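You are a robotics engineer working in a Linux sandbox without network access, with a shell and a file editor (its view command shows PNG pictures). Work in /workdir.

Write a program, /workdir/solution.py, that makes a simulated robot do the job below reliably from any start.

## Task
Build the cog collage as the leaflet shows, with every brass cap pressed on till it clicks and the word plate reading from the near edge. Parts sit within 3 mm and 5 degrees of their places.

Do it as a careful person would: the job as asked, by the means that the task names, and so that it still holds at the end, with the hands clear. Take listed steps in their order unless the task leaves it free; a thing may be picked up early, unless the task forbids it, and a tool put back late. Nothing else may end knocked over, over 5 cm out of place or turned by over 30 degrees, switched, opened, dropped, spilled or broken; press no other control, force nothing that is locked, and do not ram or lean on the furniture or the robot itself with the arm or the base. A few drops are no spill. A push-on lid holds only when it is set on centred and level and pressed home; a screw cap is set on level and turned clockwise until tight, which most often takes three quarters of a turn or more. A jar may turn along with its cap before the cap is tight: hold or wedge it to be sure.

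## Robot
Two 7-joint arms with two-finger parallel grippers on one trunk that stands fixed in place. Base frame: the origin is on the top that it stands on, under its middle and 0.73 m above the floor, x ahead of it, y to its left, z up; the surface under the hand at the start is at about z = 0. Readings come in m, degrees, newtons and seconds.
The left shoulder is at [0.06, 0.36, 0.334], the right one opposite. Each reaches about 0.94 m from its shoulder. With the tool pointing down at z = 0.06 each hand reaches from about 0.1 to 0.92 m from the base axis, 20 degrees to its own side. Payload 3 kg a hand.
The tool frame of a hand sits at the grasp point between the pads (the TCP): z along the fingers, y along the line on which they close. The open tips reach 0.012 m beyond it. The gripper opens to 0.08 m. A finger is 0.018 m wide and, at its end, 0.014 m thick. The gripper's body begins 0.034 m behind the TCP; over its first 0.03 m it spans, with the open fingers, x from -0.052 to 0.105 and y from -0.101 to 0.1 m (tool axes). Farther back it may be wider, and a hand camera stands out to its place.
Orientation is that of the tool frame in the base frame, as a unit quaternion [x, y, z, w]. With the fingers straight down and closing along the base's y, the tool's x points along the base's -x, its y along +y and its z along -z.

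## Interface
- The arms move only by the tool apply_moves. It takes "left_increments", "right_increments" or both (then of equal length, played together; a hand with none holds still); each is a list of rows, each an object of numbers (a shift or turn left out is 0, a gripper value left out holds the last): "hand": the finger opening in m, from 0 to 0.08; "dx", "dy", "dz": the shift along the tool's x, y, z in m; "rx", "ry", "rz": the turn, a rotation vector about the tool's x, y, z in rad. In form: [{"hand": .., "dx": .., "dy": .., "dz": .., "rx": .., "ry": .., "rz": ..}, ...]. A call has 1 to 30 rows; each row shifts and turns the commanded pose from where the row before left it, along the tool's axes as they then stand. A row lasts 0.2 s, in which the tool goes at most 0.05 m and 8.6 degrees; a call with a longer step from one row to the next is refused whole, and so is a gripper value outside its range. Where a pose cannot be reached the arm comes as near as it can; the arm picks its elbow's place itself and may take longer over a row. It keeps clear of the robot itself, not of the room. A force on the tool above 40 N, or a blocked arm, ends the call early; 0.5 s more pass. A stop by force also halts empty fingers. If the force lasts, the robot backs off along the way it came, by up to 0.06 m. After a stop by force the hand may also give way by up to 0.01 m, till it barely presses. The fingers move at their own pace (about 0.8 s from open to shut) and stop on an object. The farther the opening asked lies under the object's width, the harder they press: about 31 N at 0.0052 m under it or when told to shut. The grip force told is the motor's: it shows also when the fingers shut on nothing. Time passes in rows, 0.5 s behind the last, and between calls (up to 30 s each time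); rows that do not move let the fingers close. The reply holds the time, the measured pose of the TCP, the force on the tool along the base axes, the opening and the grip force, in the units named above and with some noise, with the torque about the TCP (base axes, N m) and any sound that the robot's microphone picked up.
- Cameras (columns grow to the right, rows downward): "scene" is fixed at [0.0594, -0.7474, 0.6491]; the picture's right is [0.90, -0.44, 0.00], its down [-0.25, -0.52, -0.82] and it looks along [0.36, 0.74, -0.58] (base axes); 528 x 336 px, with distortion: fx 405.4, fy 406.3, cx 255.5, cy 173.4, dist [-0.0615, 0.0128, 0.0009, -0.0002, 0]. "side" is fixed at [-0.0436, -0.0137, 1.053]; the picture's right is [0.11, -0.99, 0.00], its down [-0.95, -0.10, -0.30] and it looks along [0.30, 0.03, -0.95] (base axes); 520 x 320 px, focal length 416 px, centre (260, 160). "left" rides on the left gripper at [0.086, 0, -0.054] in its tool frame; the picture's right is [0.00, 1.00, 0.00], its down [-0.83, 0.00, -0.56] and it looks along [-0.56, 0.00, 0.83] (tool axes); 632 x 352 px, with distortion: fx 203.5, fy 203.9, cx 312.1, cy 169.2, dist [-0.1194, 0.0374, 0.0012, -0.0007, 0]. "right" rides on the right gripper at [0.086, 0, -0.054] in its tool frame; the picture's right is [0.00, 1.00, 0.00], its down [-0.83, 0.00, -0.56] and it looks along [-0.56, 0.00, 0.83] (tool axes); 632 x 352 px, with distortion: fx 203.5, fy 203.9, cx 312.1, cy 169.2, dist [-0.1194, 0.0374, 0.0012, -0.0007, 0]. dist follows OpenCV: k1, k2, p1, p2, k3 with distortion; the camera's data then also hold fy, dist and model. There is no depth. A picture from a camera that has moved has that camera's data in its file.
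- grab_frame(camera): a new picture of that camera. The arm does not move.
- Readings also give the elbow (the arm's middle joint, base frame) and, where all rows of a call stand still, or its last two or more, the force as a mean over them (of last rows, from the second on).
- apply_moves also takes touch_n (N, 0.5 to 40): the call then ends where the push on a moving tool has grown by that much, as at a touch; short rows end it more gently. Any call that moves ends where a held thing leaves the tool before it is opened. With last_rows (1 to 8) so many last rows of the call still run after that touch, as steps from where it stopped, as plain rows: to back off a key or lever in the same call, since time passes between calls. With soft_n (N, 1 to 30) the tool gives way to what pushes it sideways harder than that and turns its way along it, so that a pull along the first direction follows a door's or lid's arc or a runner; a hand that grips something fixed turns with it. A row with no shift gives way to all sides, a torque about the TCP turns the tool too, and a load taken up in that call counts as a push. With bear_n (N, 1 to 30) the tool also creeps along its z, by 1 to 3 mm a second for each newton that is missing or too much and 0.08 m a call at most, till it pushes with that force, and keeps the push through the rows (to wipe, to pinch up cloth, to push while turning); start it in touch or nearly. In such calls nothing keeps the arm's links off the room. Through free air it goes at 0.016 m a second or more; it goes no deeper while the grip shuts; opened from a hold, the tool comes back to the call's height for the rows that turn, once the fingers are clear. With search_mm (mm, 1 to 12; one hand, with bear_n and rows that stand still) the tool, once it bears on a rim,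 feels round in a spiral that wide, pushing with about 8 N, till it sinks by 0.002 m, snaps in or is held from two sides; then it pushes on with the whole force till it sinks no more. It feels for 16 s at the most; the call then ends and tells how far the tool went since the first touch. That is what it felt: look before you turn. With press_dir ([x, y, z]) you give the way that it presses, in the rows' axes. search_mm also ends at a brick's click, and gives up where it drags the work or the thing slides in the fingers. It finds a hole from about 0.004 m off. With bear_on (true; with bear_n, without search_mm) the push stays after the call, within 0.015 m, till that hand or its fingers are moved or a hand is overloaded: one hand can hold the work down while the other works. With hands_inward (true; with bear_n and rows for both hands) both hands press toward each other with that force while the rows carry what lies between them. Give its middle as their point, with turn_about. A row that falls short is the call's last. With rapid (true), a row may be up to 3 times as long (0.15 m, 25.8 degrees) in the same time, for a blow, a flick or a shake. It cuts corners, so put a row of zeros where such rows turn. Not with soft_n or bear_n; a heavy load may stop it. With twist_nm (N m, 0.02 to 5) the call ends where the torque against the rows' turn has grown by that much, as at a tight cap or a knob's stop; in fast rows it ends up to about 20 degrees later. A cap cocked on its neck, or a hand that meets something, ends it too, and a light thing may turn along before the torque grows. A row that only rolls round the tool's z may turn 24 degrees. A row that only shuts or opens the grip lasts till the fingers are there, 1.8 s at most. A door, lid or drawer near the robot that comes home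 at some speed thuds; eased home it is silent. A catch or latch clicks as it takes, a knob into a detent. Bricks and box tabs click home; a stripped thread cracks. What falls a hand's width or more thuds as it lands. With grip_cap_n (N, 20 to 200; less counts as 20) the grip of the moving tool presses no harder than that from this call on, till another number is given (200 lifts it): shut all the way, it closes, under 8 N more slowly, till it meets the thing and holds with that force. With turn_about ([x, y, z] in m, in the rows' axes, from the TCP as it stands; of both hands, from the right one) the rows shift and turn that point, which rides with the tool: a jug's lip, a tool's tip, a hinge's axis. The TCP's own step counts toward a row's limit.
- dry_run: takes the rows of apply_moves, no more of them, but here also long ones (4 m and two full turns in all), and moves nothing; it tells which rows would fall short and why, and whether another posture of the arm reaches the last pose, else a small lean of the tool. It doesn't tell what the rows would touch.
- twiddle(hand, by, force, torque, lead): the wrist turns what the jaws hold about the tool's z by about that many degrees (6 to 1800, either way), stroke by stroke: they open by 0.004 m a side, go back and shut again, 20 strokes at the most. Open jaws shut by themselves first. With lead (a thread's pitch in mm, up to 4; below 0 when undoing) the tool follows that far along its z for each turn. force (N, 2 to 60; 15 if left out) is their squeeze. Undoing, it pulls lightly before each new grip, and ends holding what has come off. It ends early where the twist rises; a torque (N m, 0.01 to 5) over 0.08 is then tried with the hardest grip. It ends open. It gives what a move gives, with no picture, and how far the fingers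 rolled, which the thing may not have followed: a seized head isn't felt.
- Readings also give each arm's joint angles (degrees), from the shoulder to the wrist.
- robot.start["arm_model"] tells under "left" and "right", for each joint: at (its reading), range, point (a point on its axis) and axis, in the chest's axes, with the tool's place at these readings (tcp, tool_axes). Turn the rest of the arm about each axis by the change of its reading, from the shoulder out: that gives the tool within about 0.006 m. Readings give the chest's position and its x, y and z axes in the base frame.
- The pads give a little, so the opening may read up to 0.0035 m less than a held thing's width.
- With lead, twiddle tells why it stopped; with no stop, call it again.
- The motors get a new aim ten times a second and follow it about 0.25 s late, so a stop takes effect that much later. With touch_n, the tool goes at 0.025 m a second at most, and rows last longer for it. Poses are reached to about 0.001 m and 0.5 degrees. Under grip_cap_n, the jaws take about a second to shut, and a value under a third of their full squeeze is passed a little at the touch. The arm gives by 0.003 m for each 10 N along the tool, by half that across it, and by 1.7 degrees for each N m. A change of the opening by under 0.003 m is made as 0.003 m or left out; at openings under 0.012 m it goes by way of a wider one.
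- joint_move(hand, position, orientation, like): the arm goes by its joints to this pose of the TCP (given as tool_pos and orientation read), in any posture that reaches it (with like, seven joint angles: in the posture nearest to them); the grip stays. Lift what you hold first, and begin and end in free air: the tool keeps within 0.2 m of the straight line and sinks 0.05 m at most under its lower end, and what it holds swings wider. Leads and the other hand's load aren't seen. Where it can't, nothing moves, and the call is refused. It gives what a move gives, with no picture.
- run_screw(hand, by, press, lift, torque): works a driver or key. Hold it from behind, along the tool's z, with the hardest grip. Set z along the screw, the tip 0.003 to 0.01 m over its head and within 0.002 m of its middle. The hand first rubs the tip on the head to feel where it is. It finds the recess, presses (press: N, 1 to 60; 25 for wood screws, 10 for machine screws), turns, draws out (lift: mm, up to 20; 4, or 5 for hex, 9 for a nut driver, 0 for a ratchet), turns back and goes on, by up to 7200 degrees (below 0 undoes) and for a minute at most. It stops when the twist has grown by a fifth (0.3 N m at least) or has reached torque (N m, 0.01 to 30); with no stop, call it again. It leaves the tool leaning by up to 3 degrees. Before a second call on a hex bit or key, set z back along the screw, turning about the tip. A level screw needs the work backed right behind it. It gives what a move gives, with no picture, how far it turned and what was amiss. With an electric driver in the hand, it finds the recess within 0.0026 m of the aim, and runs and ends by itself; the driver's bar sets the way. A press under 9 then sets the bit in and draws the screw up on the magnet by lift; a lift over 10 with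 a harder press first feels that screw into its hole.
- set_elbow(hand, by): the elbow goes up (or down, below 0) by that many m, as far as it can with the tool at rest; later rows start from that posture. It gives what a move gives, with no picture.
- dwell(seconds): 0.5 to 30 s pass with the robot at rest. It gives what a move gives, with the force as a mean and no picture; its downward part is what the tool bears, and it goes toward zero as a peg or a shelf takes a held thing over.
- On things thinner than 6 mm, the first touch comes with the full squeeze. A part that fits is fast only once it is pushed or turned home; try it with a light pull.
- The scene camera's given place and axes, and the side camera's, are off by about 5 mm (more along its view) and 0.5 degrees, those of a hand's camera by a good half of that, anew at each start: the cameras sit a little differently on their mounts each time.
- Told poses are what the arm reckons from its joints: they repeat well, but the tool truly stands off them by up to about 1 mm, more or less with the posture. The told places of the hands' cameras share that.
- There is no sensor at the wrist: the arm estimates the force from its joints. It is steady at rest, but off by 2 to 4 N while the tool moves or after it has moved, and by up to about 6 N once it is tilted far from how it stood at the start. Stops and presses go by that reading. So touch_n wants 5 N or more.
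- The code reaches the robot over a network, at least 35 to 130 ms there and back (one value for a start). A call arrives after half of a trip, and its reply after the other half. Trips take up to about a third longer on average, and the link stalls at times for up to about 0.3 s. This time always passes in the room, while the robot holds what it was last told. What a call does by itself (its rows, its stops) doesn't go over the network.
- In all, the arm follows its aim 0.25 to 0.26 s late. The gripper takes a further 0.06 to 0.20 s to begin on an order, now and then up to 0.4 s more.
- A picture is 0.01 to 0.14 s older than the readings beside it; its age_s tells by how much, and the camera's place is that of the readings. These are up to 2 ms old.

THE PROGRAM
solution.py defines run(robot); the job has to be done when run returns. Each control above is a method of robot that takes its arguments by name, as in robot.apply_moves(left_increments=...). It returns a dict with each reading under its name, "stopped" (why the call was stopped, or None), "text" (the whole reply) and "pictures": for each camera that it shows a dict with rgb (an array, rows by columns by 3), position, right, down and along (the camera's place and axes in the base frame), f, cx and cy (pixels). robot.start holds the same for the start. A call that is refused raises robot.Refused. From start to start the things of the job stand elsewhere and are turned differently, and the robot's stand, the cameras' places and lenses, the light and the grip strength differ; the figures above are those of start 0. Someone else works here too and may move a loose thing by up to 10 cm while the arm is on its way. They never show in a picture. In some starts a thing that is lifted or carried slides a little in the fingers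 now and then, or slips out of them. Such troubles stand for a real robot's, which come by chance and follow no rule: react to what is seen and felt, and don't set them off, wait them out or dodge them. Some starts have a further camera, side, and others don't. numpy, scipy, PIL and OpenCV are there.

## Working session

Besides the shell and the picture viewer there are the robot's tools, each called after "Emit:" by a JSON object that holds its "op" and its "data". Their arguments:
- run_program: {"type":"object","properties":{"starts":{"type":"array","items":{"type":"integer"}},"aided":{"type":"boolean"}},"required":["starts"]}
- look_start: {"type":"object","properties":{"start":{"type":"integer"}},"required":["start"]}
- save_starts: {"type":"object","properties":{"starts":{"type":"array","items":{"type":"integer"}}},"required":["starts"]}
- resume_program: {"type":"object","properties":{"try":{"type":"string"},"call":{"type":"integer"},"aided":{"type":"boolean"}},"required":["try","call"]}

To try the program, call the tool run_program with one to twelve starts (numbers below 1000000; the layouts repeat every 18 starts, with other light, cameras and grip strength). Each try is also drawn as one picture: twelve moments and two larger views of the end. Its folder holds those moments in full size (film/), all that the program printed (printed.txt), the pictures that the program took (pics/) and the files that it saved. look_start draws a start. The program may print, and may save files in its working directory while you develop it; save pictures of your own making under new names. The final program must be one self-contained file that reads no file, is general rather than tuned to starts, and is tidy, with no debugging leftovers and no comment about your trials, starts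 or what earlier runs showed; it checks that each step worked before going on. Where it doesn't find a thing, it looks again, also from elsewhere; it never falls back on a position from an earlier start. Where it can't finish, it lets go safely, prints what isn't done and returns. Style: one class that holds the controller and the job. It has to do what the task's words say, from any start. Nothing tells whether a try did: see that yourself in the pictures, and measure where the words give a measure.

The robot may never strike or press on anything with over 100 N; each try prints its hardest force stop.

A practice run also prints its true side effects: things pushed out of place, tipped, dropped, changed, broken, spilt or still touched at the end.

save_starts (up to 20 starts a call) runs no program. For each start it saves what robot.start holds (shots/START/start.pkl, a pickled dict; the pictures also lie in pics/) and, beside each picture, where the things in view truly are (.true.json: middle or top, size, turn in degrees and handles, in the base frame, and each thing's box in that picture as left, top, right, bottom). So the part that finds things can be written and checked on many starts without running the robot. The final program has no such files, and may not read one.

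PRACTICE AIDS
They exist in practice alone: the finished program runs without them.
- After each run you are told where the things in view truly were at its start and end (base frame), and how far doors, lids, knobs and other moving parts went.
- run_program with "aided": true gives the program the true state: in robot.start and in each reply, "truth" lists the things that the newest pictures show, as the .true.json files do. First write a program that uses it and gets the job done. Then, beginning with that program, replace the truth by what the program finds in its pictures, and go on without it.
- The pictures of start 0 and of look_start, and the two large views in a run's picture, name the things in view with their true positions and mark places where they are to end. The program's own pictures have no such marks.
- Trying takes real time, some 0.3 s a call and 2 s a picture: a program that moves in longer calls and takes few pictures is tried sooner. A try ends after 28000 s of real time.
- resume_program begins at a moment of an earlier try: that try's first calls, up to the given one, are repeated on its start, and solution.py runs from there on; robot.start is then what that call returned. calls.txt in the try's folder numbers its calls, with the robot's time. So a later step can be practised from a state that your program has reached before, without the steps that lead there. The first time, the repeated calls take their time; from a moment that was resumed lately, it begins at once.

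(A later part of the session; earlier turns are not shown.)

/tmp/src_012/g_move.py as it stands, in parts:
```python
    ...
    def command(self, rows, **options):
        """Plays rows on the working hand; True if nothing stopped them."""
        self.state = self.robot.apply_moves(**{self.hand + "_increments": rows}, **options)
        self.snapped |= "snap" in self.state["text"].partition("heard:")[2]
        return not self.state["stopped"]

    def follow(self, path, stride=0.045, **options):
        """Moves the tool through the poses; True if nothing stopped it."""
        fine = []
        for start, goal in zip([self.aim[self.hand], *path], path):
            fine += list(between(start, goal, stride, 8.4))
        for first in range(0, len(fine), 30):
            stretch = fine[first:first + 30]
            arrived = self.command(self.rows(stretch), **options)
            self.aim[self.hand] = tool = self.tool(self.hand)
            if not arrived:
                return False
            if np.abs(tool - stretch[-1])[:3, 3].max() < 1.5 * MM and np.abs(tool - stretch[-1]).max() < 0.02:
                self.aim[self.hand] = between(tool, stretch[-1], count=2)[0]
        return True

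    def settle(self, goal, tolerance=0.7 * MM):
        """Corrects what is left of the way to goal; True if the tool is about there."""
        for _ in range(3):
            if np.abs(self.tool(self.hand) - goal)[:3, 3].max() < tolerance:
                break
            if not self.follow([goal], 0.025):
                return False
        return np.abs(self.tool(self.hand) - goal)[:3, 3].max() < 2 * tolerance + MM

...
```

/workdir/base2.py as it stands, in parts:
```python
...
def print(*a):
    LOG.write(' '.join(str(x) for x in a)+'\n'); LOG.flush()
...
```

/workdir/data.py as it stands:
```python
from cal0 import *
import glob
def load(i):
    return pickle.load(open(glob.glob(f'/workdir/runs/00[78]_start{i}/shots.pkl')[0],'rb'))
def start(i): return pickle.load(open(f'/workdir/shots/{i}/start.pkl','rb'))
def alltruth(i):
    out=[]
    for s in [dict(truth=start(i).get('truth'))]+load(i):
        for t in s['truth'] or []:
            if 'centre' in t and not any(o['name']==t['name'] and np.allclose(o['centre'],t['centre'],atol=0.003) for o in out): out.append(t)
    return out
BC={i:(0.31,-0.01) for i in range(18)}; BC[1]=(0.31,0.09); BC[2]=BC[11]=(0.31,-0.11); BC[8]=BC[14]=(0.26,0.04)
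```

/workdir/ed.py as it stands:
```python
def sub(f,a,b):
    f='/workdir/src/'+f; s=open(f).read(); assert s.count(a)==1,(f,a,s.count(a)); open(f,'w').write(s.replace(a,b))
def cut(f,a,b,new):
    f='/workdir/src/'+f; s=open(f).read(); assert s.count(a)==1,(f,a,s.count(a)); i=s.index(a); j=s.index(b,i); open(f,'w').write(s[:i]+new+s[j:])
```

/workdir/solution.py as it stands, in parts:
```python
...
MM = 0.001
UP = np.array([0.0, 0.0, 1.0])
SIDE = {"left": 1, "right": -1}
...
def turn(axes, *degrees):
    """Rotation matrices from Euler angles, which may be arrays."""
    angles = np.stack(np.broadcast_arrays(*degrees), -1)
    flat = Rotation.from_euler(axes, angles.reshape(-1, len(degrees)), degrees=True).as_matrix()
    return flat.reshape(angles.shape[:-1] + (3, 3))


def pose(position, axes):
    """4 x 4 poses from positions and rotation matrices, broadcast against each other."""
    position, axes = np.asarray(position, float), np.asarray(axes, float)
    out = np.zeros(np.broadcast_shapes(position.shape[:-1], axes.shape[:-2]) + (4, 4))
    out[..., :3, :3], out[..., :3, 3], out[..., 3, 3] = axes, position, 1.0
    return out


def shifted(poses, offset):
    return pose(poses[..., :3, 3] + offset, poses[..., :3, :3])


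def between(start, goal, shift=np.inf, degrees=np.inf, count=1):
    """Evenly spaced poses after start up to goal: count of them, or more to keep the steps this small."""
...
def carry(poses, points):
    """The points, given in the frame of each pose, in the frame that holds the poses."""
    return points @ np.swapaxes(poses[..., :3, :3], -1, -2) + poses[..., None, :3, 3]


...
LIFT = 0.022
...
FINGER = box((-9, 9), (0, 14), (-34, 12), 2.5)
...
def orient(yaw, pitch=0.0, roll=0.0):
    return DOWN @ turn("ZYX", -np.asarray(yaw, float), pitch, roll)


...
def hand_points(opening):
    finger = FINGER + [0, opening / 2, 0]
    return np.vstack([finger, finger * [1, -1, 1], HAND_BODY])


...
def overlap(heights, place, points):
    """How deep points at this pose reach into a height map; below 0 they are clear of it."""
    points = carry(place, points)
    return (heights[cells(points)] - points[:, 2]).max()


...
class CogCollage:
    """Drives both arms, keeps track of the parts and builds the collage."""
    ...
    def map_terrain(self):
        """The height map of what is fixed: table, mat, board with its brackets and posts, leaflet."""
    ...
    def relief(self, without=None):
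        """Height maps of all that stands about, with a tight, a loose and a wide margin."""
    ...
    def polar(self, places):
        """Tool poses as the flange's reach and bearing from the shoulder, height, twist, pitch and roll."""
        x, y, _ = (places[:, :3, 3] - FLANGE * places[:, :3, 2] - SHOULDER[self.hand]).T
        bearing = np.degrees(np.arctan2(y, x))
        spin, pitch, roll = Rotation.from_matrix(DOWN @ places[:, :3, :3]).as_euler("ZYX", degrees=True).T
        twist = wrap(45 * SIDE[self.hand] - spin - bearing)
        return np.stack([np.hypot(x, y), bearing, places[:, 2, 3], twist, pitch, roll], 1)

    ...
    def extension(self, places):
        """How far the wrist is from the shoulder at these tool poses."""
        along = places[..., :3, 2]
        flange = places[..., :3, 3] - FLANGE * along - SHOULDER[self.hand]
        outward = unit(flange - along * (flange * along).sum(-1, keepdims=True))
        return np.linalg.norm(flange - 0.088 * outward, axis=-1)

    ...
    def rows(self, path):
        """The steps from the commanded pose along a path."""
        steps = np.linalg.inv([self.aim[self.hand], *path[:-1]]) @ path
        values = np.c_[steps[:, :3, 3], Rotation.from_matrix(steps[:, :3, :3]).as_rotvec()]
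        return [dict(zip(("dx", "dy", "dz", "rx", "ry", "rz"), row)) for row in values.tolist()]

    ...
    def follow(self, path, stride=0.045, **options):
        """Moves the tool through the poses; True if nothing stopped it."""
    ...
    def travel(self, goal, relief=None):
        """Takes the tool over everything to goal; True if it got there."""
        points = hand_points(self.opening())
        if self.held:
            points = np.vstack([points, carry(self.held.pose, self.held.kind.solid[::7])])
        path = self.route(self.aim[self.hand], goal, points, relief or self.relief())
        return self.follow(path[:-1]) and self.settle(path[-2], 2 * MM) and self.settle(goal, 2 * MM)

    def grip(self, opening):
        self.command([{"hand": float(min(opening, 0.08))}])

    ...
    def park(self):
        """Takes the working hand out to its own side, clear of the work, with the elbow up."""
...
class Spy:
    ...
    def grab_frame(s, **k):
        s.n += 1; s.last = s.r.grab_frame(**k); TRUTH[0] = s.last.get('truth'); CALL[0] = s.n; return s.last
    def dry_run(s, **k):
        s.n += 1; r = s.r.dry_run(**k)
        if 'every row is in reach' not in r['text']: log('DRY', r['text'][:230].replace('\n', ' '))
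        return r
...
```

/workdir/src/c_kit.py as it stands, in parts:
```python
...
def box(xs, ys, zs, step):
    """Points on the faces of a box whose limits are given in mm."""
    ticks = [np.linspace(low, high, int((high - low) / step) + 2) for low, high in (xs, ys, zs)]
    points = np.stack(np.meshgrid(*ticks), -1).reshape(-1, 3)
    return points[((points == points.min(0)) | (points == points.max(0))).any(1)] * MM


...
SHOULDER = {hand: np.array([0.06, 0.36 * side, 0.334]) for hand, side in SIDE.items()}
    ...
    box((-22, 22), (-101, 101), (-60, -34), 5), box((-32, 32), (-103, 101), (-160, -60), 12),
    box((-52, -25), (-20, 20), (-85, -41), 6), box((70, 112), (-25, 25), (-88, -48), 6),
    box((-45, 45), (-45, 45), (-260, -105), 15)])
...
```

```bash
cd /workdir && grep -n "DRY right" runs/013_start5/log.txt | cut -c1-260 | awk '{$1="";print}' | sort | uniq -c | sort -rn | head -8; grep -n "DRY right" runs/013_start13/log.txt | cut -c1-260 | awk '{$1="";print}' | sort | uniq -c | sort -rn | head -8; cat kin.py | head -60; python - <<'E'
import data, numpy as np
for i in range(18):
    for t in data.alltruth(i):
        if 'centre' in t and any(k in t['name'] for k in ('cap','spacer','cog','plate')):
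            c=np.array(t['centre'])
            d=min(np.hypot(c[0]-.06,c[1]-.36),np.hypot(c[0]-.06,c[1]+.36))
            if d<0.2: print(i,t['name'],c.round(3),t['tilt'],'d%.3f'%d)
E
```

```text
     20  DRY right hand would fall short: row 4, 5, 6, 7, 8, 9, 10, 11, 12, 13, 14, 15, 16, 17, 18, 19, 20, 21, 22, 23, 24, 25, 26, 27, 28, 29, 30 (row 4: the arm would meet the robot's body; short by 0.02 m and 19.0 degrees; another posture o
     15  DRY right hand would fall short: row 14, 15, 16, 17, 18 (row 14: the arm would meet the robot's body; short by 0.02 m and 15.0 degrees; another posture of the arm reaches the last pose)
     14  DRY right hand would fall short: row 14, 15, 16, 17, 18 (row 14: the arm would meet the robot's body; short by 0.018 m and 13.0 degrees; another posture of the arm reaches the last pose)
     12  DRY right hand would fall short: row 2, 3, 4, 5, 6, 7, 8, 9, 10, 11, 12, 13, 14, 15, 16, 17, 18, 19, 20, 21, 22, 23, 24, 25 (row 2: the arm would meet the robot's body; short by 0.003 m and 3.0 degrees; another posture of the arm reac
     11  DRY right hand would fall short: row 3, 4, 5, 6, 7, 8, 9, 10, 11, 12, 13, 14, 15, 16, 17, 18, 19, 20, 21, 22, 23, 24, 25, 26, 27, 28, 29, 30 (row 3: the arm would meet the robot's body; short by 0.003 m and 3.0 degrees; another postur
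      8  DRY right hand would fall short: row 2, 3, 4, 5, 6, 7, 8, 9, 10, 11, 12, 13, 14, 15, 16, 17, 18, 19, 20, 21, 22, 23, 24, 25, 26 (row 2: the arm would meet the robot's body; short by 0.004 m and 4.0 degrees; another posture of the arm
      8  DRY right hand would fall short: row 2, 3, 4, 5, 6, 7, 8, 9, 10, 11, 12, 13, 14, 15, 16, 17, 18, 19, 20, 21, 22, 23, 24 (row 2: the arm would meet the robot's body; short by 0.003 m and 3.0 degrees; another posture of the arm reaches
      8  DRY right hand would fall short: row 2, 3, 4, 5, 6, 7, 8, 9, 10, 11, 12, 13, 14, 15, 16, 17, 18, 19, 20, 21, 22 (row 2: the arm would meet the robot's body; short by 0.006 m and 5.0 degrees; another posture of the arm reaches the last
     10  DRY right hand would fall short: row 3, 4, 5, 6, 7, 8, 9, 10, 11, 12, 13, 14, 15, 16, 17, 18, 19 (row 3: the arm would meet the robot's body; short by 0.01 m and 9.0 degrees; another posture of the arm reaches the last pose)
      8  DRY right hand would fall short: row 3, 4, 5, 6, 7, 8, 9, 10, 11, 12, 13, 14, 15, 16, 17, 18 (row 3: the arm would meet the robot's body; short by 0.01 m and 9.0 degrees; another posture of the arm reaches the last pose)
      6  DRY right hand would fall short: row 3, 4, 5, 6, 7, 8, 9, 10, 11, 12, 13, 14, 15, 16, 17, 18, 19, 20, 21, 22, 23, 24, 25, 26, 27, 28, 29, 30 (row 3: the arm would meet the robot's body; short by 0.001 m and 4.0 degrees; no clear postu
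      6  DRY right hand would fall short: row 13, 14, 15, 16 (row 13: the arm would meet the robot's body; short by 0.018 m and 14.0 degrees; another posture of the arm reaches the last pose)
      5  DRY right hand would fall short: row 3, 4, 5, 6, 7, 8, 9, 10, 11, 12, 13, 14, 15, 16, 17, 18, 19, 20 (row 3: the arm would meet the robot's body; short by 0.012 m and 11.0 degrees; another posture of the arm reaches the last pose)
      5  DRY right hand would fall short: row 3, 4, 5, 6, 7, 8, 9, 10, 11, 12, 13, 14, 15, 16, 17, 18, 19 (row 3: the arm would meet the robot's body; short by 0.012 m and 11.0 degrees; another posture of the arm reaches the last pose)
      4  DRY right hand would fall short: row 3, 4, 5, 6, 7, 8, 9, 10, 11, 12, 13, 14, 15, 16, 17, 18, 19, 20, 21, 22, 23, 24, 25, 26, 27, 28, 29, 30 (row 3: the arm would meet the robot's body; short by 0.002 m and 5.0 degrees; no clear postu
      4  DRY right hand would fall short: row 29, 30 (row 29: the arm would meet the robot's body; short by 0.011 m and 1.0 degrees; no clear posture reaches the last pose from here; it does with the tool turned by [0.0, 15.0, 1.0] degrees abo
import numpy as np
from scipy.spatial.transform import Rotation as Rot
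class Arm:
    def __init__(s,start,h):
        m=start['arm_model'][h]; c=np.array(start['chest position'])
        s.at=np.radians(m['at']); s.lim=np.radians(m['range'])
        s.pt=np.array(m['point'])+c; s.ax=np.array(m['axis'],float); s.ax/=np.linalg.norm(s.ax,axis=1)[:,None]
        s.tcp=np.array(m['tcp'])+c; s.R0=Rot.from_matrix(np.array(m['tool_axes']).T).as_matrix()
    def fk(s,q):
        q=np.atleast_2d(q); n=len(q)
        R=np.tile(np.eye(3),(n,1,1)); t=np.zeros((n,3)); P=[];A=[]
        for j in range(7):
            P.append(R@s.pt[j]+t); A.append(R@s.ax[j])
            Rj=Rot.from_rotvec(np.outer(q[:,j]-s.at[j],s.ax[j])).as_matrix()
            t=t+np.einsum('nij,nj->ni',R,s.pt[j]-Rj@s.pt[j]); R=R@Rj
        return R@s.tcp+t,R@s.R0,np.stack(P,1),np.stack(A,1)
    def ik(s,p,R,q,it=40):
        q=np.atleast_2d(q).copy()
        for _ in range(it):
            x,Q,P,A=s.fk(q)
            e=np.hstack([p-x,0.3*Rot.from_matrix(R@Q.transpose(0,2,1)).as_rotvec()])
            J=np.concatenate([np.cross(A,x[:,None]-P),0.3*A],2).transpose(0,2,1)
            d=np.einsum('nij,ni->nj',J,np.linalg.solve(J@J.transpose(0,2,1)+1e-4*np.eye(6),e[...,None])[...,0])
            d*=np.minimum(1,0.5/(np.abs(d).max(1,keepdims=True)+1e-9))
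            q=np.clip(q+d,s.lim[:,0],s.lim[:,1])
        return q,np.linalg.norm(e,axis=1)
    def clearance(s,q):
        x,R,P,A=s.fk(q); S=P[:,0]; W=P[:,4]; E=P[:,3]
        pts=[(W,0.055),(W+0.07*A[:,5],0.05),(W-0.07*A[:,5],0.05),(P[:,6],0.048),(P[:,6]-0.107*R[:,:,2],0.05),(P[:,6]-0.16*R[:,:,2],0.045),(0.7*W+0.3*E,0.06)]
        for a,b,c,r in [(0,0.08,-0.06,0.03),(0,-0.08,-0.06,0.03),(-0.02,0,-0.06,0.035),(0.086,0,-0.06,0.03),(0,0,0,0.02)]:
            pts.append((x+R@np.array([a,b,c]),r))
        out=[]
        for p,r in pts:
            d=p-S
            col=np.sqrt(d[:,0]**2+d[:,1]**2+np.maximum(d[:,2],0)**2)-0.07
            t=np.clip(np.einsum('ni,ni->n',d,A[:,1]),-0.07,0.07)
            sh=np.linalg.norm(d-t[:,None]*A[:,1],axis=1)-0.06
            out.append(np.minimum(col,sh)-r)
        return np.min(out,0)
    def margin(s,q):
        return np.degrees(np.minimum(q-s.lim[:,0],s.lim[:,1]-q).min(-1))
    def solve(s,p,R,n=80,seed=0):
        rng=np.random.default_rng(seed)
        q,e=s.ik(np.array(p),R,rng.uniform(s.lim[:,0],s.lim[:,1],(n,7)),50)
        return q[e<2e-4]
0 black cog [0.215 0.237 0.018] 0 d0.198
1 black cog [0.255 0.347 0.018] 0 d0.195
1 brass post cap [0.171 0.456 0.007] 0 d0.147
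2 teal cog [ 0.242 -0.339  0.018] 0 d0.183
2 brass post cap [0.156 0.279 0.007] 0 d0.126
3 teal cog [ 0.215 -0.278  0.018] 0 d0.175
3 brass post cap [0.186 0.342 0.007] 0 d0.127
3 brass post cap [0.215 0.3   0.018] 0 d0.166
4 brass post cap [0.197 0.315 0.018] 0 d0.144
5 brass post cap [0.172 0.376 0.007] 0 d0.113
5 brass post cap [0.252 0.33  0.018] 0 d0.194
6 brass post cap [0.227 0.341 0.018] 0 d0.168
6 brass post cap [0.157 0.271 0.007] 0 d0.132
7 brass post cap [0.197 0.36  0.018] 0 d0.137
7 brass post cap [0.187 0.289 0.007] 90 d0.145
8 black cog [0.15  0.235 0.018] 0 d0.154
8 brass post cap [0.191 0.381 0.018] 0 d0.133
8 brass post cap [0.202 0.306 0.018] 0 d0.152
9 brass post cap [0.182 0.296 0.007] 0 d0.138
10 brass post cap [0.227 0.316 0.018] 0 d0.173
11 teal cog [ 0.248 -0.292  0.018] 0 d0.200
11 brass post cap [0.259 0.343 0.007] 0 d0.200
11 brass post cap [0.161 0.209 0.007] 0 d0.182
12 brass post cap [0.194 0.425 0.007] 0 d0.149
13 teal cog [ 0.204 -0.245  0.018] 0 d0.184
13 brass post cap [0.154 0.286 0.007] 89 d0.120
14 black cog [0.151 0.209 0.018] 0 d0.176
14 teal cog [ 0.129 -0.212  0.014] 15 d0.163
14 brass post cap [0.186 0.404 0.007] 0 d0.133
14 brass post cap [0.216 0.254 0.018] 0 d0.189
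15 brass post cap [0.233 0.348 0.018] 0 d0.173
15 brass post cap [0.173 0.29  0.007] 0 d0.133
16 brass post cap [0.239 0.437 0.007] 0 d0.195
16 brass post cap [0.201 0.304 0.018] 0 d0.152
17 brass post cap [0.243 0.322 0.018] 0 d0.187
```

View /workdir/shots/5/pics/000_scene.png

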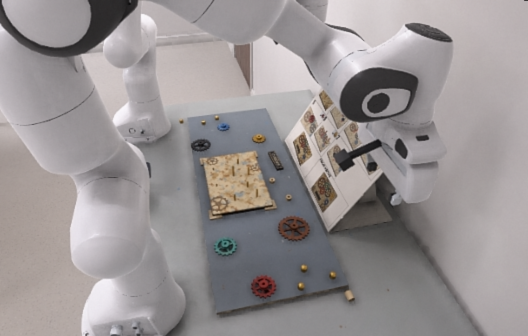

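```bash
cd /workdir && cat > exp8.py <<'E'

import pickle
def run(robot):
    warnings.simplefilter('ignore')
    j=CogCollage(robot); out=[]
    j.frame=pose([0.31,-0.01,0.023],np.eye(3)); j.mat=np.array([[-.114,-.399],[.194,.399]]); j.map_terrain(); j.board={h:j.frame for h in SIDE}
    R=j.relief(); body=hand_points(0.03)
    for hand in ('left','right'):
        j.hand='right' if hand=='left' else 'left'; j.park(); j.hand=hand
        j.travel(pose([0.38,0.3,0.25] if hand=='left' else [0.4,0.1,0.25],orient(0 if hand=='left' else 45,10)))
        j.grip(0.03)
        for xy in ((0.172,0.376),(0.154,0.286)):
            for yaw,pitch in product(np.arange(0,360,15),(-60,-45,-30,0,20,30,38,45,52,60,70)):
                tool=orient(yaw,pitch); h=0.002-5*MM*tool[2,2]+9*MM*abs(tool[2,0])
                p=pose(np.r_[xy,h]-7*MM*tool[:,2],tool)
                w=j.extension(np.array([p,shifted(p,UP*LIFT)])); tw=j.polar(p[None])[0,3]
                if w.min()<0.19 or w.max()>0.73 or abs(tw)>160: continue
                if hand=='right' and yaw%30: continue
                route=j.route(j.aim[hand],p,body,R)
                path=[route[i] for i in np.linspace(0,len(route)-1,30).round().astype(int)]
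                try: t=robot.dry_run(**{hand+'_increments':j.rows(path)})['text']
                except robot.Refused as e: t='REFUSED '+str(e)
                out.append((hand,xy,yaw,pitch,w,tw,overlap(R.tight,p,body),t,p))
    pickle.dump(out,open('dry.pkl','wb')); print(len(out))
E
cat src/[a-y]_*.py exp8.py > solution.py
```

```text
(no output)
```

Emit:
{"op": "run_program", "data": {"starts": [5], "aided": true}}

```text
start 5: the program ran to its end; ended at 53 s after 329 calls; force stops 0; side effects: none; picture: runs/014_start5/film.png
truly, at the start (base frame, m): brown cog middle [0.429, -0.221, 0.018], turned -175.0 degrees; black cog middle [0.228, 0.199, 0.018], turned -32.0 degrees; blue cog middle [0.32, 0.289, 0.018], turned 153.0 degrees; teal cog middle [0.243, -0.24, 0.018], turned -75.0 degrees; short cog spacer middle [0.447, -0.113, 0.016], turned -8.0 degrees; gold cog middle [0.43, 0.19, 0.018], turned 42.0 degrees; short cog spacer middle [0.419, -0.032, 0.016], turned -71.0 degrees; red cog middle [0.31, -0.371, 0.018], turned -169.0 degrees; tall cog spacer middle [0.496, -0.435, 0.008], turned -178.0 degrees; black word plate middle [0.455, 0.06, 0.016], turned -86.0 degrees; brass post cap middle [0.172, 0.376, 0.007], turned 4.0 degrees; brass post cap middle [0.252, 0.33, 0.018], turned -93.0 degrees; brass post cap middle [0.305, 0.35, 0.018], turned -90.0 degrees; brass post cap middle [0.415, -0.348, 0.018], turned 44.0 degrees; brass post cap middle [0.393, -0.392, 0.018], turned -163.0 degrees; brass post cap middle [0.475, -0.381, 0.018], turned -146.0 degrees
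truly, at the end (base frame, m): brown cog middle [0.429, -0.221, 0.018], turned -175.0 degrees; black cog middle [0.228, 0.199, 0.018], turned -32.0 degrees; blue cog middle [0.32, 0.289, 0.018], turned 153.0 degrees; teal cog middle [0.243, -0.24, 0.018], turned -75.0 degrees; short cog spacer middle [0.447, -0.113, 0.016], turned -8.0 degrees; gold cog middle [0.43, 0.19, 0.018], turned 42.0 degrees; short cog spacer middle [0.419, -0.032, 0.016], turned -71.0 degrees; red cog middle [0.31, -0.371, 0.018], turned -169.0 degrees; tall cog spacer middle [0.496, -0.435, 0.008], turned -178.0 degrees; black word plate middle [0.455, 0.06, 0.016], turned -86.0 degrees; brass post cap middle [0.172, 0.376, 0.007], turned 4.0 degrees; brass post cap middle [0.252, 0.33, 0.018], turned -93.0 degrees; brass post cap middle [0.305, 0.35, 0.018], turned -90.0 degrees; brass post cap middle [0.415, -0.348, 0.018], turned 44.0 degrees; brass post cap middle [0.393, -0.392, 0.018], turned -163.0 degrees; brass post cap middle [0.475, -0.381, 0.018], turned -146.0 degrees
321
```

```bash
cd /workdir && python - <<'E'
import pickle,re,numpy as np
D=pickle.load(open('runs/014_start5/dry.pkl','rb'))
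P=(-60,-45,-30,0,20,30,38,45,52,60,70)
for hand in ('left','right'):
  for xy in ((0.172,0.376),(0.154,0.286)):
    print(hand,xy,'   cols pitch',P)
    for yaw in range(0,360,15):
        row=[]
        for p in P:
            d=[d for d in D if d[:4]==(hand,xy,yaw,p)]
            if not d: row.append(' '*15); continue
            d=d[0]; t=d[7]
            if 'every row' in t: s='OK'
            else:
                m=re.search(r'row ([\d, ]+) \(row (\d+): (.*?);.*?short by ([\d.]+) m',t)
                s=('B' if 'body' in m.group(3) else m.group(3)[:3])+m.group(2)+('*' if 'another' in t else '') if m else t[:8]
            row.append('%-5s %3.0f/%-4.0f '%(s,d[4].min()*1e3,np.clip(d[6]*1e3,-99,999)))
        if any(r.strip() for r in row): print('%3d'%yaw,''.join(row).rstrip())
E
```

```text
left (0.172, 0.376)    cols pitch (-60, -45, -30, 0, 20, 30, 38, 45, 52, 60, 70)
  0                                                                                           B29   191/377  B29   219/14   B29   247/11   OK    279/20   OK    318/32
 15                                                                                           B29   192/377  B29   220/14   B29   248/11   OK    279/20   OK    318/32
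 30                                                                                                          B29   215/18   B27   243/4    B29*  275/11   B29*  313/32
 45                                                                                                          B30   207/22   B28   235/8    B28*  266/9    B28*  304/21
 60                                                                                                          B30   195/22   B30   222/10   B28*  253/10   B28*  291/21
 75                                                                                                                         B30   206/101  B29   236/101  B29   274/94
 90                                                                                                                                        B28   217/483  B28   254/490
105                                                                                                                                        B27   196/487  B27   233/495
120 B29   234/101                                                                                                                                         B27   212/495
135 B29   251/69   B30   194/40                                                                                                                           B27   192/495
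150 B29*  265/69   B30*  206/40
165 B29*  274/69   OK    215/40
180 OK    279/69   OK    219/40
195 OK    279/69   OK    220/40
210 B29*  275/58   OK    215/29
225 B29*  266/58   B30*  207/29
240 B29*  253/58   B30   195/29                                                                                                                           B25   190/495
255 B30   236/101                                                                                                                                         B25   210/495
270 B30   217/483                                                                                                                          B24   194/487  B26   231/495
285 B30   196/487                                                                                                                          B25   215/487  B26   252/495
300                                                                                                                         B26   204/446  B26   234/101  B26   272/98
315                                                                                                          B29   194/22   B27   221/11   B27   251/20   B27   289/32
330                                                                                                          B29   206/22   B27   234/11   B27*  265/20   B27*  303/32
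345                                                                                                          B29   215/18   B27   243/11   B27*  274/20   B27*  313/32
left (0.154, 0.286)    cols pitch (-60, -45, -30, 0, 20, 30, 38, 45, 52, 60, 70)
  0                                                                                                          B29   212/14   B27   239/11   B27*  270/20   B27*  308/32
 15                                                                                                          B29   199/2    B27   225/11   B27*  256/20   B27*  294/32
 30                                                                                                                         B29   208/101  B27   238/101  B27   276/94
 45                                                                                                                                        B26   218/483  B26   255/490
 60                                                                                                                                        B25   196/487  B25   233/495
 75                                                                                                                                                       B25   210/495
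 90 B29   257/58   B30   200/29
105 B29*  271/69   B30*  213/40
120 B30*  281/69   OK    221/40
135 OK    285/69   OK    226/40
150 OK    285/69   OK    225/40
165 B30*  280/69   OK    221/40
180 B29*  270/69   B30*  212/40
195 B29*  256/69   B30   199/40                                                                                                                           B19   192/495
210 B29   238/101                                                                                                                                         B21   213/495
225 B28   218/483                                                                                                                          B23   198/487  B24   235/495
240 B27   196/487                                                                                                           B28   191/473  B28   220/474  B26   257/481
255                                                                                                                         B29   210/97   B29   240/93   B29   277/21
270                                                                                                          B30   200/-1   B29   227/-0   B29   257/9    B29*  295/21
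285                                                                                                          B30   213/14   B28   240/1    B28*  271/12   B28*  309/24
300                                                                                           B30   194/377  B30   221/11   B30   249/11   B30*  281/20   B30*  319/32
315                                                                                           B30   198/26   B29   226/2    B29   254/11   OK    285/20   OK    324/32
330                                                                                           B29   197/26   B29   225/2    B29   253/11   OK    285/20   OK    324/32
345                                                                                           B29   193/377  B29   221/14   OK    248/11   B29*  280/20   B29*  318/32
right (0.172, 0.376)    cols pitch (-60, -45, -30, 0, 20, 30, 38, 45, 52, 60, 70)
  0 the18 676/558  the19 664/529  B20   658/498  B22   663/439  the24 678/413  the27 689/397  B27   699/377  B29   708/14   B27   718/11
 30 the19 599/558  the19 602/529  the20 613/498  B24   663/439  the24 711/415
 60 B20   571/487  B20   573/475  B22   588/465  B22   663/453
 90 B23   577/487  B22   571/475  B21   584/465  the22 663/453
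120 B26   580/101  B26   585/448  B23   600/453  the23 663/453  the20 723/460
150 B28*  640/69   B28   635/40   B28   637/9    B26   663/427  the21 693/463  the19 711/474  the18 726/483
180                B30*  708/40   B28   689/9    B26   663/446  the22 657/463  the20 658/474  the19 661/483  the19 664/491  the17 669/500  the17 676/509  the17 687/521
210                                              B26   663/446  the23 626/463  the21 613/474  the19 606/483  the19 602/491  the18 599/500  the18 599/509  the18 602/521
240                                              the26 663/453  B25   607/460  the25 588/465  B25   578/470  B24   573/475  B24   571/480  B25   571/487  B25   571/495
270                                              B25   663/453  B25   604/460  B26   584/465  B26   575/470  B26   571/475  B27   572/480  B27   577/487  B27   581/495
330                                              B23   663/439  B25   643/415  B25   637/399  B27   635/380  B27   635/22   B27   636/11   B28*  640/20   B28*  647/32
right (0.154, 0.286)    cols pitch (-60, -45, -30, 0, 20, 30, 38, 45, 52, 60, 70)
  0 the18 592/558  the18 578/529  the20 569/498  the24 572/439  the24 587/412  B27   598/391  B27   609/30   B27   619/14   B27   630/11   B27*  644/20   B27*  661/32
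 30 the20 515/487  the19 515/475  B20   525/465  B21   572/453  B24   620/451  B24   647/450  B24   670/449  B24   690/444  B24   709/101
 60 B20   487/474  B22   488/472  B22   501/465  B21   572/453  the21 642/460  B22   680/465  B22   710/470
 90 B27   496/58   B24   487/29   B24   497/83   B21   572/453  the21 646/460  B22   686/465  B22   718/470
120 B28*  494/69   B28*  498/40   B27   511/9    B25   572/85   the23 632/463  the20 665/474  the20 691/483  the19 714/491
150 OK    553/69   OK    547/40   B28   548/9    B26   572/85   the23 603/463  the21 622/474  the19 638/483  the19 653/491  the18 668/500  the17 685/509  the18 706/521
180 B29*  644/69   B29*  619/40   B28   598/9    B26   572/382  the22 567/463  the20 569/474  the19 573/483  the19 578/491  the17 584/500  the17 592/509  the17 605/519
210                B27   690/444  B26   647/450  B25   572/453  the22 536/460  the21 525/465  the19 519/470  the18 515/475  the18 514/480  the18 515/487  the18 519/495
240                               B24   680/465  B24   572/453  B25   518/460  B25   501/465  B25   492/467  B26   488/472  B26   487/473  B26   487/474  B26   487/481
270                               the21 686/465  B23   572/453  B25   515/86   B26   497/83   B27   489/26   B27   487/-1   B27   490/-0   B27   496/9    joi27* 496/21
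330                                              B23   572/439  B25   552/410  B25   548/391  B29   546/26   B29   547/2    B29   549/11   OK    553/20   OK    562/32
```

```bash
cd /workdir && cat > exp9.py <<'E'

import pickle
def run(robot):
    warnings.simplefilter('ignore')
    j=CogCollage(robot); out=[]
    j.frame=pose([0.31,-0.01,0.023],np.eye(3)); j.mat=np.array([[-.114,-.399],[.194,.399]]); j.map_terrain(); j.board={h:j.frame for h in SIDE}
    j.hand='right'; j.park(); j.hand='left'
    j.travel(pose([0.33,0.5,0.15],orient(0,30))); j.grip(0.02)
    def probe(yaw,pitch,x):
        p=pose([x,0.5,0.0],orient(yaw,pitch)); low=carry(p,hand_points(0.02))[:,2].min(); tip=carry(p,FINGER)[:,2].min()
        j.travel(shifted(p,UP*(0.03-low))); j.follow([shifted(p,UP*(0.012-low))],touch_n=6)
        j.follow([shifted(p,UP*(-0.003-tip))],0.002,touch_n=6)
        s=j.state; T=j.tool('left')
        print(yaw,pitch,'z %.1f model %.1f tips %.1f'%(T[2,3]*1e3,-low*1e3,-tip*1e3),s['left_contact_force'],s['left_moment'],(s['stopped'] or '')[:40])
        if pitch in (60,): robot.grab_frame(camera='scene')
        j.follow([shifted(T,UP*0.04)])
    for pitch in (30,45,52,56,60,70): probe(0,pitch,0.3)
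    for pitch in (-25,-30,-35,-45): probe(0,pitch,0.48)
    # side view of the right hand from the left hand's camera
    j.travel(pose([0.36,0.3,0.3],orient(-90,30)))
    j.hand='right'; j.travel(pose([0.36,-0.1,0.3],orient(0,0))); j.grip(0.02)
    j.hand='left'
    for z in (0.27,0.22):
        j.travel(pose([0.36,0.14,z],orient(90,55))); robot.grab_frame(camera='left')
        print(j.tool('right')[:3,3])
E
cat src/[a-y]_*.py exp9.py > solution.py
```

```text
(no output)
```

Emit:
{"op": "run_program", "data": {"starts": [5], "aided": true}}

```text
start 5: the program crashed; ended at 82 s after 59 calls; force stops 0; side effects: none; picture: runs/015_start5/film.png
truly, at the start (base frame, m): brown cog middle [0.429, -0.221, 0.018], turned -175.0 degrees; black cog middle [0.228, 0.199, 0.018], turned -32.0 degrees; blue cog middle [0.32, 0.289, 0.018], turned 153.0 degrees; teal cog middle [0.243, -0.24, 0.018], turned -75.0 degrees; short cog spacer middle [0.447, -0.113, 0.016], turned -8.0 degrees; gold cog middle [0.43, 0.19, 0.018], turned 42.0 degrees; short cog spacer middle [0.419, -0.032, 0.016], turned -71.0 degrees; red cog middle [0.31, -0.371, 0.018], turned -169.0 degrees; tall cog spacer middle [0.496, -0.435, 0.008], turned -178.0 degrees; black word plate middle [0.455, 0.06, 0.016], turned -86.0 degrees; brass post cap middle [0.172, 0.376, 0.007], turned 4.0 degrees; brass post cap middle [0.252, 0.33, 0.018], turned -93.0 degrees; brass post cap middle [0.305, 0.35, 0.018], turned -90.0 degrees; brass post cap middle [0.415, -0.348, 0.018], turned 44.0 degrees; brass post cap middle [0.393, -0.392, 0.018], turned -163.0 degrees; brass post cap middle [0.475, -0.381, 0.018], turned -146.0 degrees
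truly, at the end (base frame, m): brown cog middle [0.429, -0.221, 0.018], turned -175.0 degrees; black cog middle [0.228, 0.199, 0.018], turned -32.0 degrees; blue cog middle [0.32, 0.289, 0.018], turned 153.0 degrees; teal cog middle [0.243, -0.24, 0.018], turned -75.0 degrees; short cog spacer middle [0.447, -0.113, 0.016], turned -8.0 degrees; gold cog middle [0.43, 0.19, 0.018], turned 42.0 degrees; short cog spacer middle [0.419, -0.032, 0.016], turned -71.0 degrees; red cog middle [0.31, -0.371, 0.018], turned -169.0 degrees; tall cog spacer middle [0.496, -0.435, 0.008], turned -178.0 degrees; black word plate middle [0.455, 0.06, 0.016], turned -86.0 degrees; brass post cap middle [0.172, 0.376, 0.007], turned 4.0 degrees; brass post cap middle [0.252, 0.33, 0.018], turned -93.0 degrees; brass post cap middle [0.305, 0.35, 0.018], turned -90.0 degrees; brass post cap middle [0.415, -0.348, 0.018], turned 44.0 degrees; brass post cap middle [0.393, -0.392, 0.018], turned -163.0 degrees; brass post cap middle [0.475, -0.381, 0.018], turned -146.0 degrees
0 30 z 14.7 model 14.9 tips 14.9 [0.6, 0.2, 2.4] [0.11, -0.07, 0.15] stopped in row 8 (left hand): the force 
0 45 z 14.6 model 14.8 tips 14.8 [1.1, -0.6, 0.0] [0.16, 0.1, -0.03] stopped in row 8 (left hand): the force 
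0 52 z 14.1 model 15.7 tips 14.5 [1.2, 0.0, 0.0] [0.1, 0.11, 0.0] stopped in row 9 (left hand): the force 
0 56 z 17.0 model 20.2 tips 14.2 [1.7, -0.1, 1.3] [0.17, 0.08, 0.0] stopped in row 10 (left hand): the force
0 60 z 22.1 model 24.5 tips 13.8 [0.4, -1.0, -0.4] [0.16, 0.1, -0.2] stopped in row 9 (left hand): the force 
0 70 z 32.4 model 34.8 tips 12.6 [2.1, -0.4, -0.8] [0.08, 0.18, -0.03] stopped in row 9 (left hand): the force 
0 -25 z 14.9 model 14.7 tips 14.7 [-1.2, -0.1, 1.3] [-0.1, 0.07, 0.07] stopped in row 8 (left hand): the force 
0 -30 z 31.3 model 14.9 tips 14.9 [-1.7, 1.0, 1.0] [-0.22, 0.04, 0.04] 
0 -35 z 48.1 model 24.9 tips 15.0 [-1.1, 0.5, 1.9] [-0.2, 0.16, 0.01] 
Traceback (most recent call last):
  File "solution.py", line 1307, in run
    for pitch in (-25,-30,-35,-45): probe(0,pitch,0.48)
                                    ~~~~~^^^^^^^^^^^^^^
  File "solution.py", line 1301, in probe
    j.follow([shifted(p,UP*(-0.003-tip))],0.002,touch_n=6)
    ~~~~~~~~^^^^^^^^^^^^^^^^^^^^^^^^^^^^^^^^^^^^^^^^^^^^^^
  File "solution.py", line 934, in follow
    arrived = self.command(self.rows(stretch), **options)
  File "solution.py", line 923, in command
    self.state = self.robot.apply_moves(**{self.hand + "_increments": rows}, **options)
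                 ~~~~~~~~~~~~~~~~~~~~~~^^^^^^^^^^^^^^^^^^^^^^^^^^^^^^^^^^^^^^^^^^^^^^^^
Refused: row 1 steps farther than a row can; nothing moved
```

```bash
cd /workdir && python - <<'E'
from ed import *
cut('g_move.py','''        fine = []
''','''    def settle''','''        while len(path):
            fine = [step for start, goal in zip([self.aim[self.hand], *path], path)
                    for step in between(start, goal, stride, 8.4)]
            stretch, path = fine[:30], fine[30:]
            arrived = self.command(self.rows(stretch), **options)
            self.aim[self.hand] = tool = self.tool(self.hand)
            error = np.abs(tool - stretch[-1])
            if not arrived or path and (error[:3, 3].max() > 0.03 or error.max() > 0.3):
                return False
            if error[:3, 3].max() < 1.5 * MM and error.max() < 0.02:
                self.aim[self.hand] = between(tool, stretch[-1], count=2)[0]
        return True

''')
sub('c_kit.py','box((-52, -25), (-20, 20), (-85, -41), 6)','box((-52, -25), (-20, 20), (-85, -45), 6)')
E
cat > exp9.py <<'E'

import pickle,re
def run(robot):
    warnings.simplefilter('ignore')
    j=CogCollage(robot); out=[]
    j.frame=pose([0.31,-0.01,0.023],np.eye(3)); j.mat=np.array([[-.114,-.399],[.194,.399]]); j.map_terrain(); j.board={h:j.frame for h in SIDE}
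    j.hand='right'; j.park(); j.hand='left'
    j.travel(pose([0.33,0.5,0.15],orient(0,30))); j.grip(0.02)
    def probe(yaw,pitch,x):
        p=pose([x,0.5,0.0],orient(yaw,pitch)); low=carry(p,hand_points(0.02))[:,2].min(); tip=carry(p,FINGER)[:,2].min()
        j.travel(shifted(p,UP*(0.03-low))); j.follow([shifted(p,UP*(0.012-low))],touch_n=6)
        j.follow([shifted(p,UP*(-0.003-tip))],0.002,touch_n=6)
        s=j.state; T=j.tool('left')
        print(yaw,pitch,'z %.1f model %.1f tips %.1f'%(T[2,3]*1e3,-low*1e3,-tip*1e3),s['left_contact_force'],s['left_moment'],(s['stopped'] or '')[:40])
        j.follow([shifted(T,UP*0.04)])
    for pitch in (-28,-32,-36,-45): probe(180,pitch,0.3)
    R=j.relief(); body=hand_points(0.03); ds=np.linspace(0.178,0.100,27)
    for hand in ('left','right'):
        j.hand='right' if hand=='left' else 'left'; j.park(); j.hand=hand; j.grip(0.025)
        for flip in (0,180):
            j.travel(pose([0.3,0.28,0.16],orient(flip-(15 if hand=='left' else 25),-25 if flip else 35)))
            for bearing in (-40,-20,0,20):
                for dy,pitch in product((-45,-30,-15,0,15,30,45),(-15,-25,-32,-40) if flip else (38,45,49,52,56)):
                    if hand=='left' and flip and pitch>-30: continue
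                    tool=orient(bearing+dy+flip,pitch); h=0.003-5*MM*tool[2,2]+9*MM*abs(tool[2,0])
                    ps=pose(SHOULDER['left']*[1,1,0]+np.r_[0.25,ds][:,None]*turn('z',bearing)[:,0]+UP*h-7*MM*tool[:,2],tool)
                    path=[*between(j.aim[hand],ps[0],count=3),*ps[1:]]
                    try: t=robot.dry_run(**{hand+'_increments':j.rows(path)})['text']
                    except robot.Refused as e: t='REFUSED '+str(e)
                    out.append((hand,bearing,dy,flip,pitch,t))
    pickle.dump(out,open('dry.pkl','wb')); print(len(out))
E
cat src/[a-y]_*.py exp9.py > solution.py
```

```text
(no output)
```

Emit:
{"op": "run_program", "data": {"starts": [5], "aided": true}}

```text
start 5: the program ran to its end; ended at 120 s after 483 calls; force stops 0; side effects: none; picture: runs/016_start5/film.png
truly, at the start (base frame, m): brown cog middle [0.429, -0.221, 0.018], turned -175.0 degrees; black cog middle [0.228, 0.199, 0.018], turned -32.0 degrees; blue cog middle [0.32, 0.289, 0.018], turned 153.0 degrees; teal cog middle [0.243, -0.24, 0.018], turned -75.0 degrees; short cog spacer middle [0.447, -0.113, 0.016], turned -8.0 degrees; gold cog middle [0.43, 0.19, 0.018], turned 42.0 degrees; short cog spacer middle [0.419, -0.032, 0.016], turned -71.0 degrees; red cog middle [0.31, -0.371, 0.018], turned -169.0 degrees; tall cog spacer middle [0.496, -0.435, 0.008], turned -178.0 degrees; black word plate middle [0.455, 0.06, 0.016], turned -86.0 degrees; brass post cap middle [0.172, 0.376, 0.007], turned 4.0 degrees; brass post cap middle [0.252, 0.33, 0.018], turned -93.0 degrees; brass post cap middle [0.305, 0.35, 0.018], turned -90.0 degrees; brass post cap middle [0.415, -0.348, 0.018], turned 44.0 degrees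; brass post cap middle [0.393, -0.392, 0.018], turned -163.0 degrees; brass post cap middle [0.475, -0.381, 0.018], turned -146.0 degrees
truly, at the end (base frame, m): brown cog middle [0.429, -0.221, 0.018], turned -175.0 degrees; black cog middle [0.228, 0.199, 0.018], turned -32.0 degrees; blue cog middle [0.32, 0.289, 0.018], turned 153.0 degrees; teal cog middle [0.243, -0.24, 0.018], turned -75.0 degrees; short cog spacer middle [0.447, -0.113, 0.016], turned -8.0 degrees; gold cog middle [0.43, 0.19, 0.018], turned 42.0 degrees; short cog spacer middle [0.419, -0.032, 0.016], turned -71.0 degrees; red cog middle [0.31, -0.371, 0.018], turned -169.0 degrees; tall cog spacer middle [0.496, -0.435, 0.008], turned -178.0 degrees; black word plate middle [0.455, 0.06, 0.016], turned -86.0 degrees; brass post cap middle [0.172, 0.376, 0.007], turned 4.0 degrees; brass post cap middle [0.252, 0.33, 0.018], turned -93.0 degrees; brass post cap middle [0.305, 0.35, 0.018], turned -90.0 degrees; brass post cap middle [0.415, -0.348, 0.018], turned 44.0 degrees; brass post cap middle [0.393, -0.392, 0.018], turned -163.0 degrees; brass post cap middle [0.475, -0.381, 0.018], turned -146.0 degrees
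180 -28 z 14.8 model 14.8 tips 14.8 [-0.8, -1.3, -1.1] [0.21, 0.05, 0.06] stopped in row 8 (left hand): the force 
180 -32 z 15.0 model 18.6 tips 14.9 [0.0, 0.6, 1.4] [0.0, -0.03, 0.06] stopped in row 10 (left hand): the force
180 -36 z 15.9 model 27.0 tips 15.0 [0.1, 0.5, 0.3] [0.13, 0.01, 0.02] stopped in row 14 (left hand): the force
180 -45 z 32.3 model 45.3 tips 14.8 [0.5, 0.6, 0.2] [0.16, 0.04, 0.0] stopped in row 15 (left hand): the force
448
```

```bash
cd /workdir && cat > t16.py <<'E'
import pickle,re,numpy as np,sys
D=pickle.load(open('runs/016_start5/dry.pkl','rb')); ds=np.linspace(178,100,27)
for hand in ('left','right'):
  for flip in (0,180):
    P=sorted({d[4] for d in D if d[0]==hand and d[3]==flip},key=abs)
    print(hand,flip,'cols: pitch',P,'x bearing -40,-20,0,20')
    for dy in (-45,-30,-15,0,15,30,45):
        row='%4d '%dy
        for p in P:
            for b in (-40,-20,0,20):
                t=[d for d in D if d[:5]==(hand,b,dy,flip,p)][0][5]
                if 'every row' in t: row+='  ok '; continue
                m=re.search(r'row ([\d, ]+) \(row (\d+): (.*?);',t)
                if not m: row+=' ref '; continue
                rows=[int(x) for x in m.group(1).split(',')]; first=31
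                while first-1 in rows: first-=1
                row+=('%4.0f'%ds[first-5] if 5<=first<=31 else '   -')+('' if 'body' in m.group(3) else m.group(3)[4]).ljust(1)
            row+='|'
        print(row)
print(set(re.search(r'\(row (\d+): (.*?);',d[5]).group(2) for d in D if '(row' in d[5]))
E
python t16.py
```

```text
left 0 cols: pitch [38, 45, 49, 52, 56] x bearing -40,-20,0,20
 -45  139  136  133  133 | 130  130  127  124 | 127  124  124  121 | 121  121  118  118 | 118  118  115  112 |
 -30  145  142  139  139 | 133  133  130  127 | 127  127  124  124 | 121  121  118  115 | 118  115  115  112 |
 -15  148  145  145  142 | 133  133  130  127 | 127  127  124  121 | 121  121  118  115 | 112  112  109  109 |
   0  145  142  142  139 | 130  130  127  127 | 124  124  121  121 | 118  118  115  112 | 112  109  109  106 |
  15  148  145  145  142 | 133  130  130  127 | 127  124  124  121 | 121  121  118  115 | 112  112  109  106 |
  30  145  142  142  139 | 133  133  130  127 | 127  127  124  121 | 121  121  118  115 | 118  115  112  112 |
  45  139  139  136  133 | 130  130  127  127 | 127  124  124  121 | 121  121  118  118 | 118  115  115  112 |
left 180 cols: pitch [-32, -40] x bearing -40,-20,0,20
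 -45  148  148  148  148 | 124  127  127  124 |
 -30  145  145  145  145 | 118  118  115  112 |
 -15  145  145  145t 145t| 115  112  112  109 |
   0  133t 133t 133t 133t| 109  109  106  106 |
  15  127t 127t 127t 127t| 112  112  109  106 |
  30  127  124t 124t 124t| 118  115  115  112 |
  45  133  127  124t 124t| 121  118  115  112 |
right 0 cols: pitch [38, 45, 49, 52, 56] x bearing -40,-20,0,20
 -45  139  136  133  130a| 133  130  127  124a| 124  124  124  121a| 121  121  118  118a| 118  115  115  112a|
 -30  142  142  139  139a| 133  133  130  127a| 127  127  124  121a| 121  121  118  115a| 115  115  115  112a|
 -15  145  145  145    -a| 133  130  130    -a| 127  127  124    -a| 121  121  118a   -a| 112  112  109a   -a|
   0  145  142  142a   -a| 130  130  127a   -a| 124  124  121a   -a| 118  118  115a   -a| 112  109  109a   -a|
  15  145  145    -a   -a| 133  130    -a   -a| 127  124    -a   -a| 121  121    -a   -a| 112  112    -a   -a|
  30  145  142    -a   -a| 133  133    -a   -a| 127  127    -a   -a| 121  121    -a   -a| 115  115a   -a   -a|
  45  139  139    -a   -a| 130  130a   -a   -a| 127    -a   -a   -a| 121    -a   -a   -a| 118    -a   -a   -a|
right 180 cols: pitch [-15, -25, -32, -40] x bearing -40,-20,0,20
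 -45  148  151  151  151a| 139  139  142  139a| 130  133  133  133a| 124  124  127  124a|
 -30  142  142  139  151a| 133  133  133  130a| 127  124  124  121a| 118  118  115  112a|
 -15  142  142  142    -a| 130  130  130    -a| 124  124  121    -a| 112  112  112    -a|
   0  139  139  139    -a| 127  127  127    -a| 118  118  118a   -a| 109  109  106a   -a|
  15  142  142  139    -a| 130  130  127a   -a| 124  121  121a   -a| 112  112    -a   -a|
  30  142  142  142a   -a| 133  133  130a   -a| 127  124    -a   -a| 118  115    -a   -a|
  45  148  145  163a   -a| 139  133    -a   -a| 130  127    -a   -a| 121  118    -a   -a|
{'joint 4, 7 at its end (1 is at the shoulder)', "the arm would meet the robot's body", 'the arm is stretched'}
```

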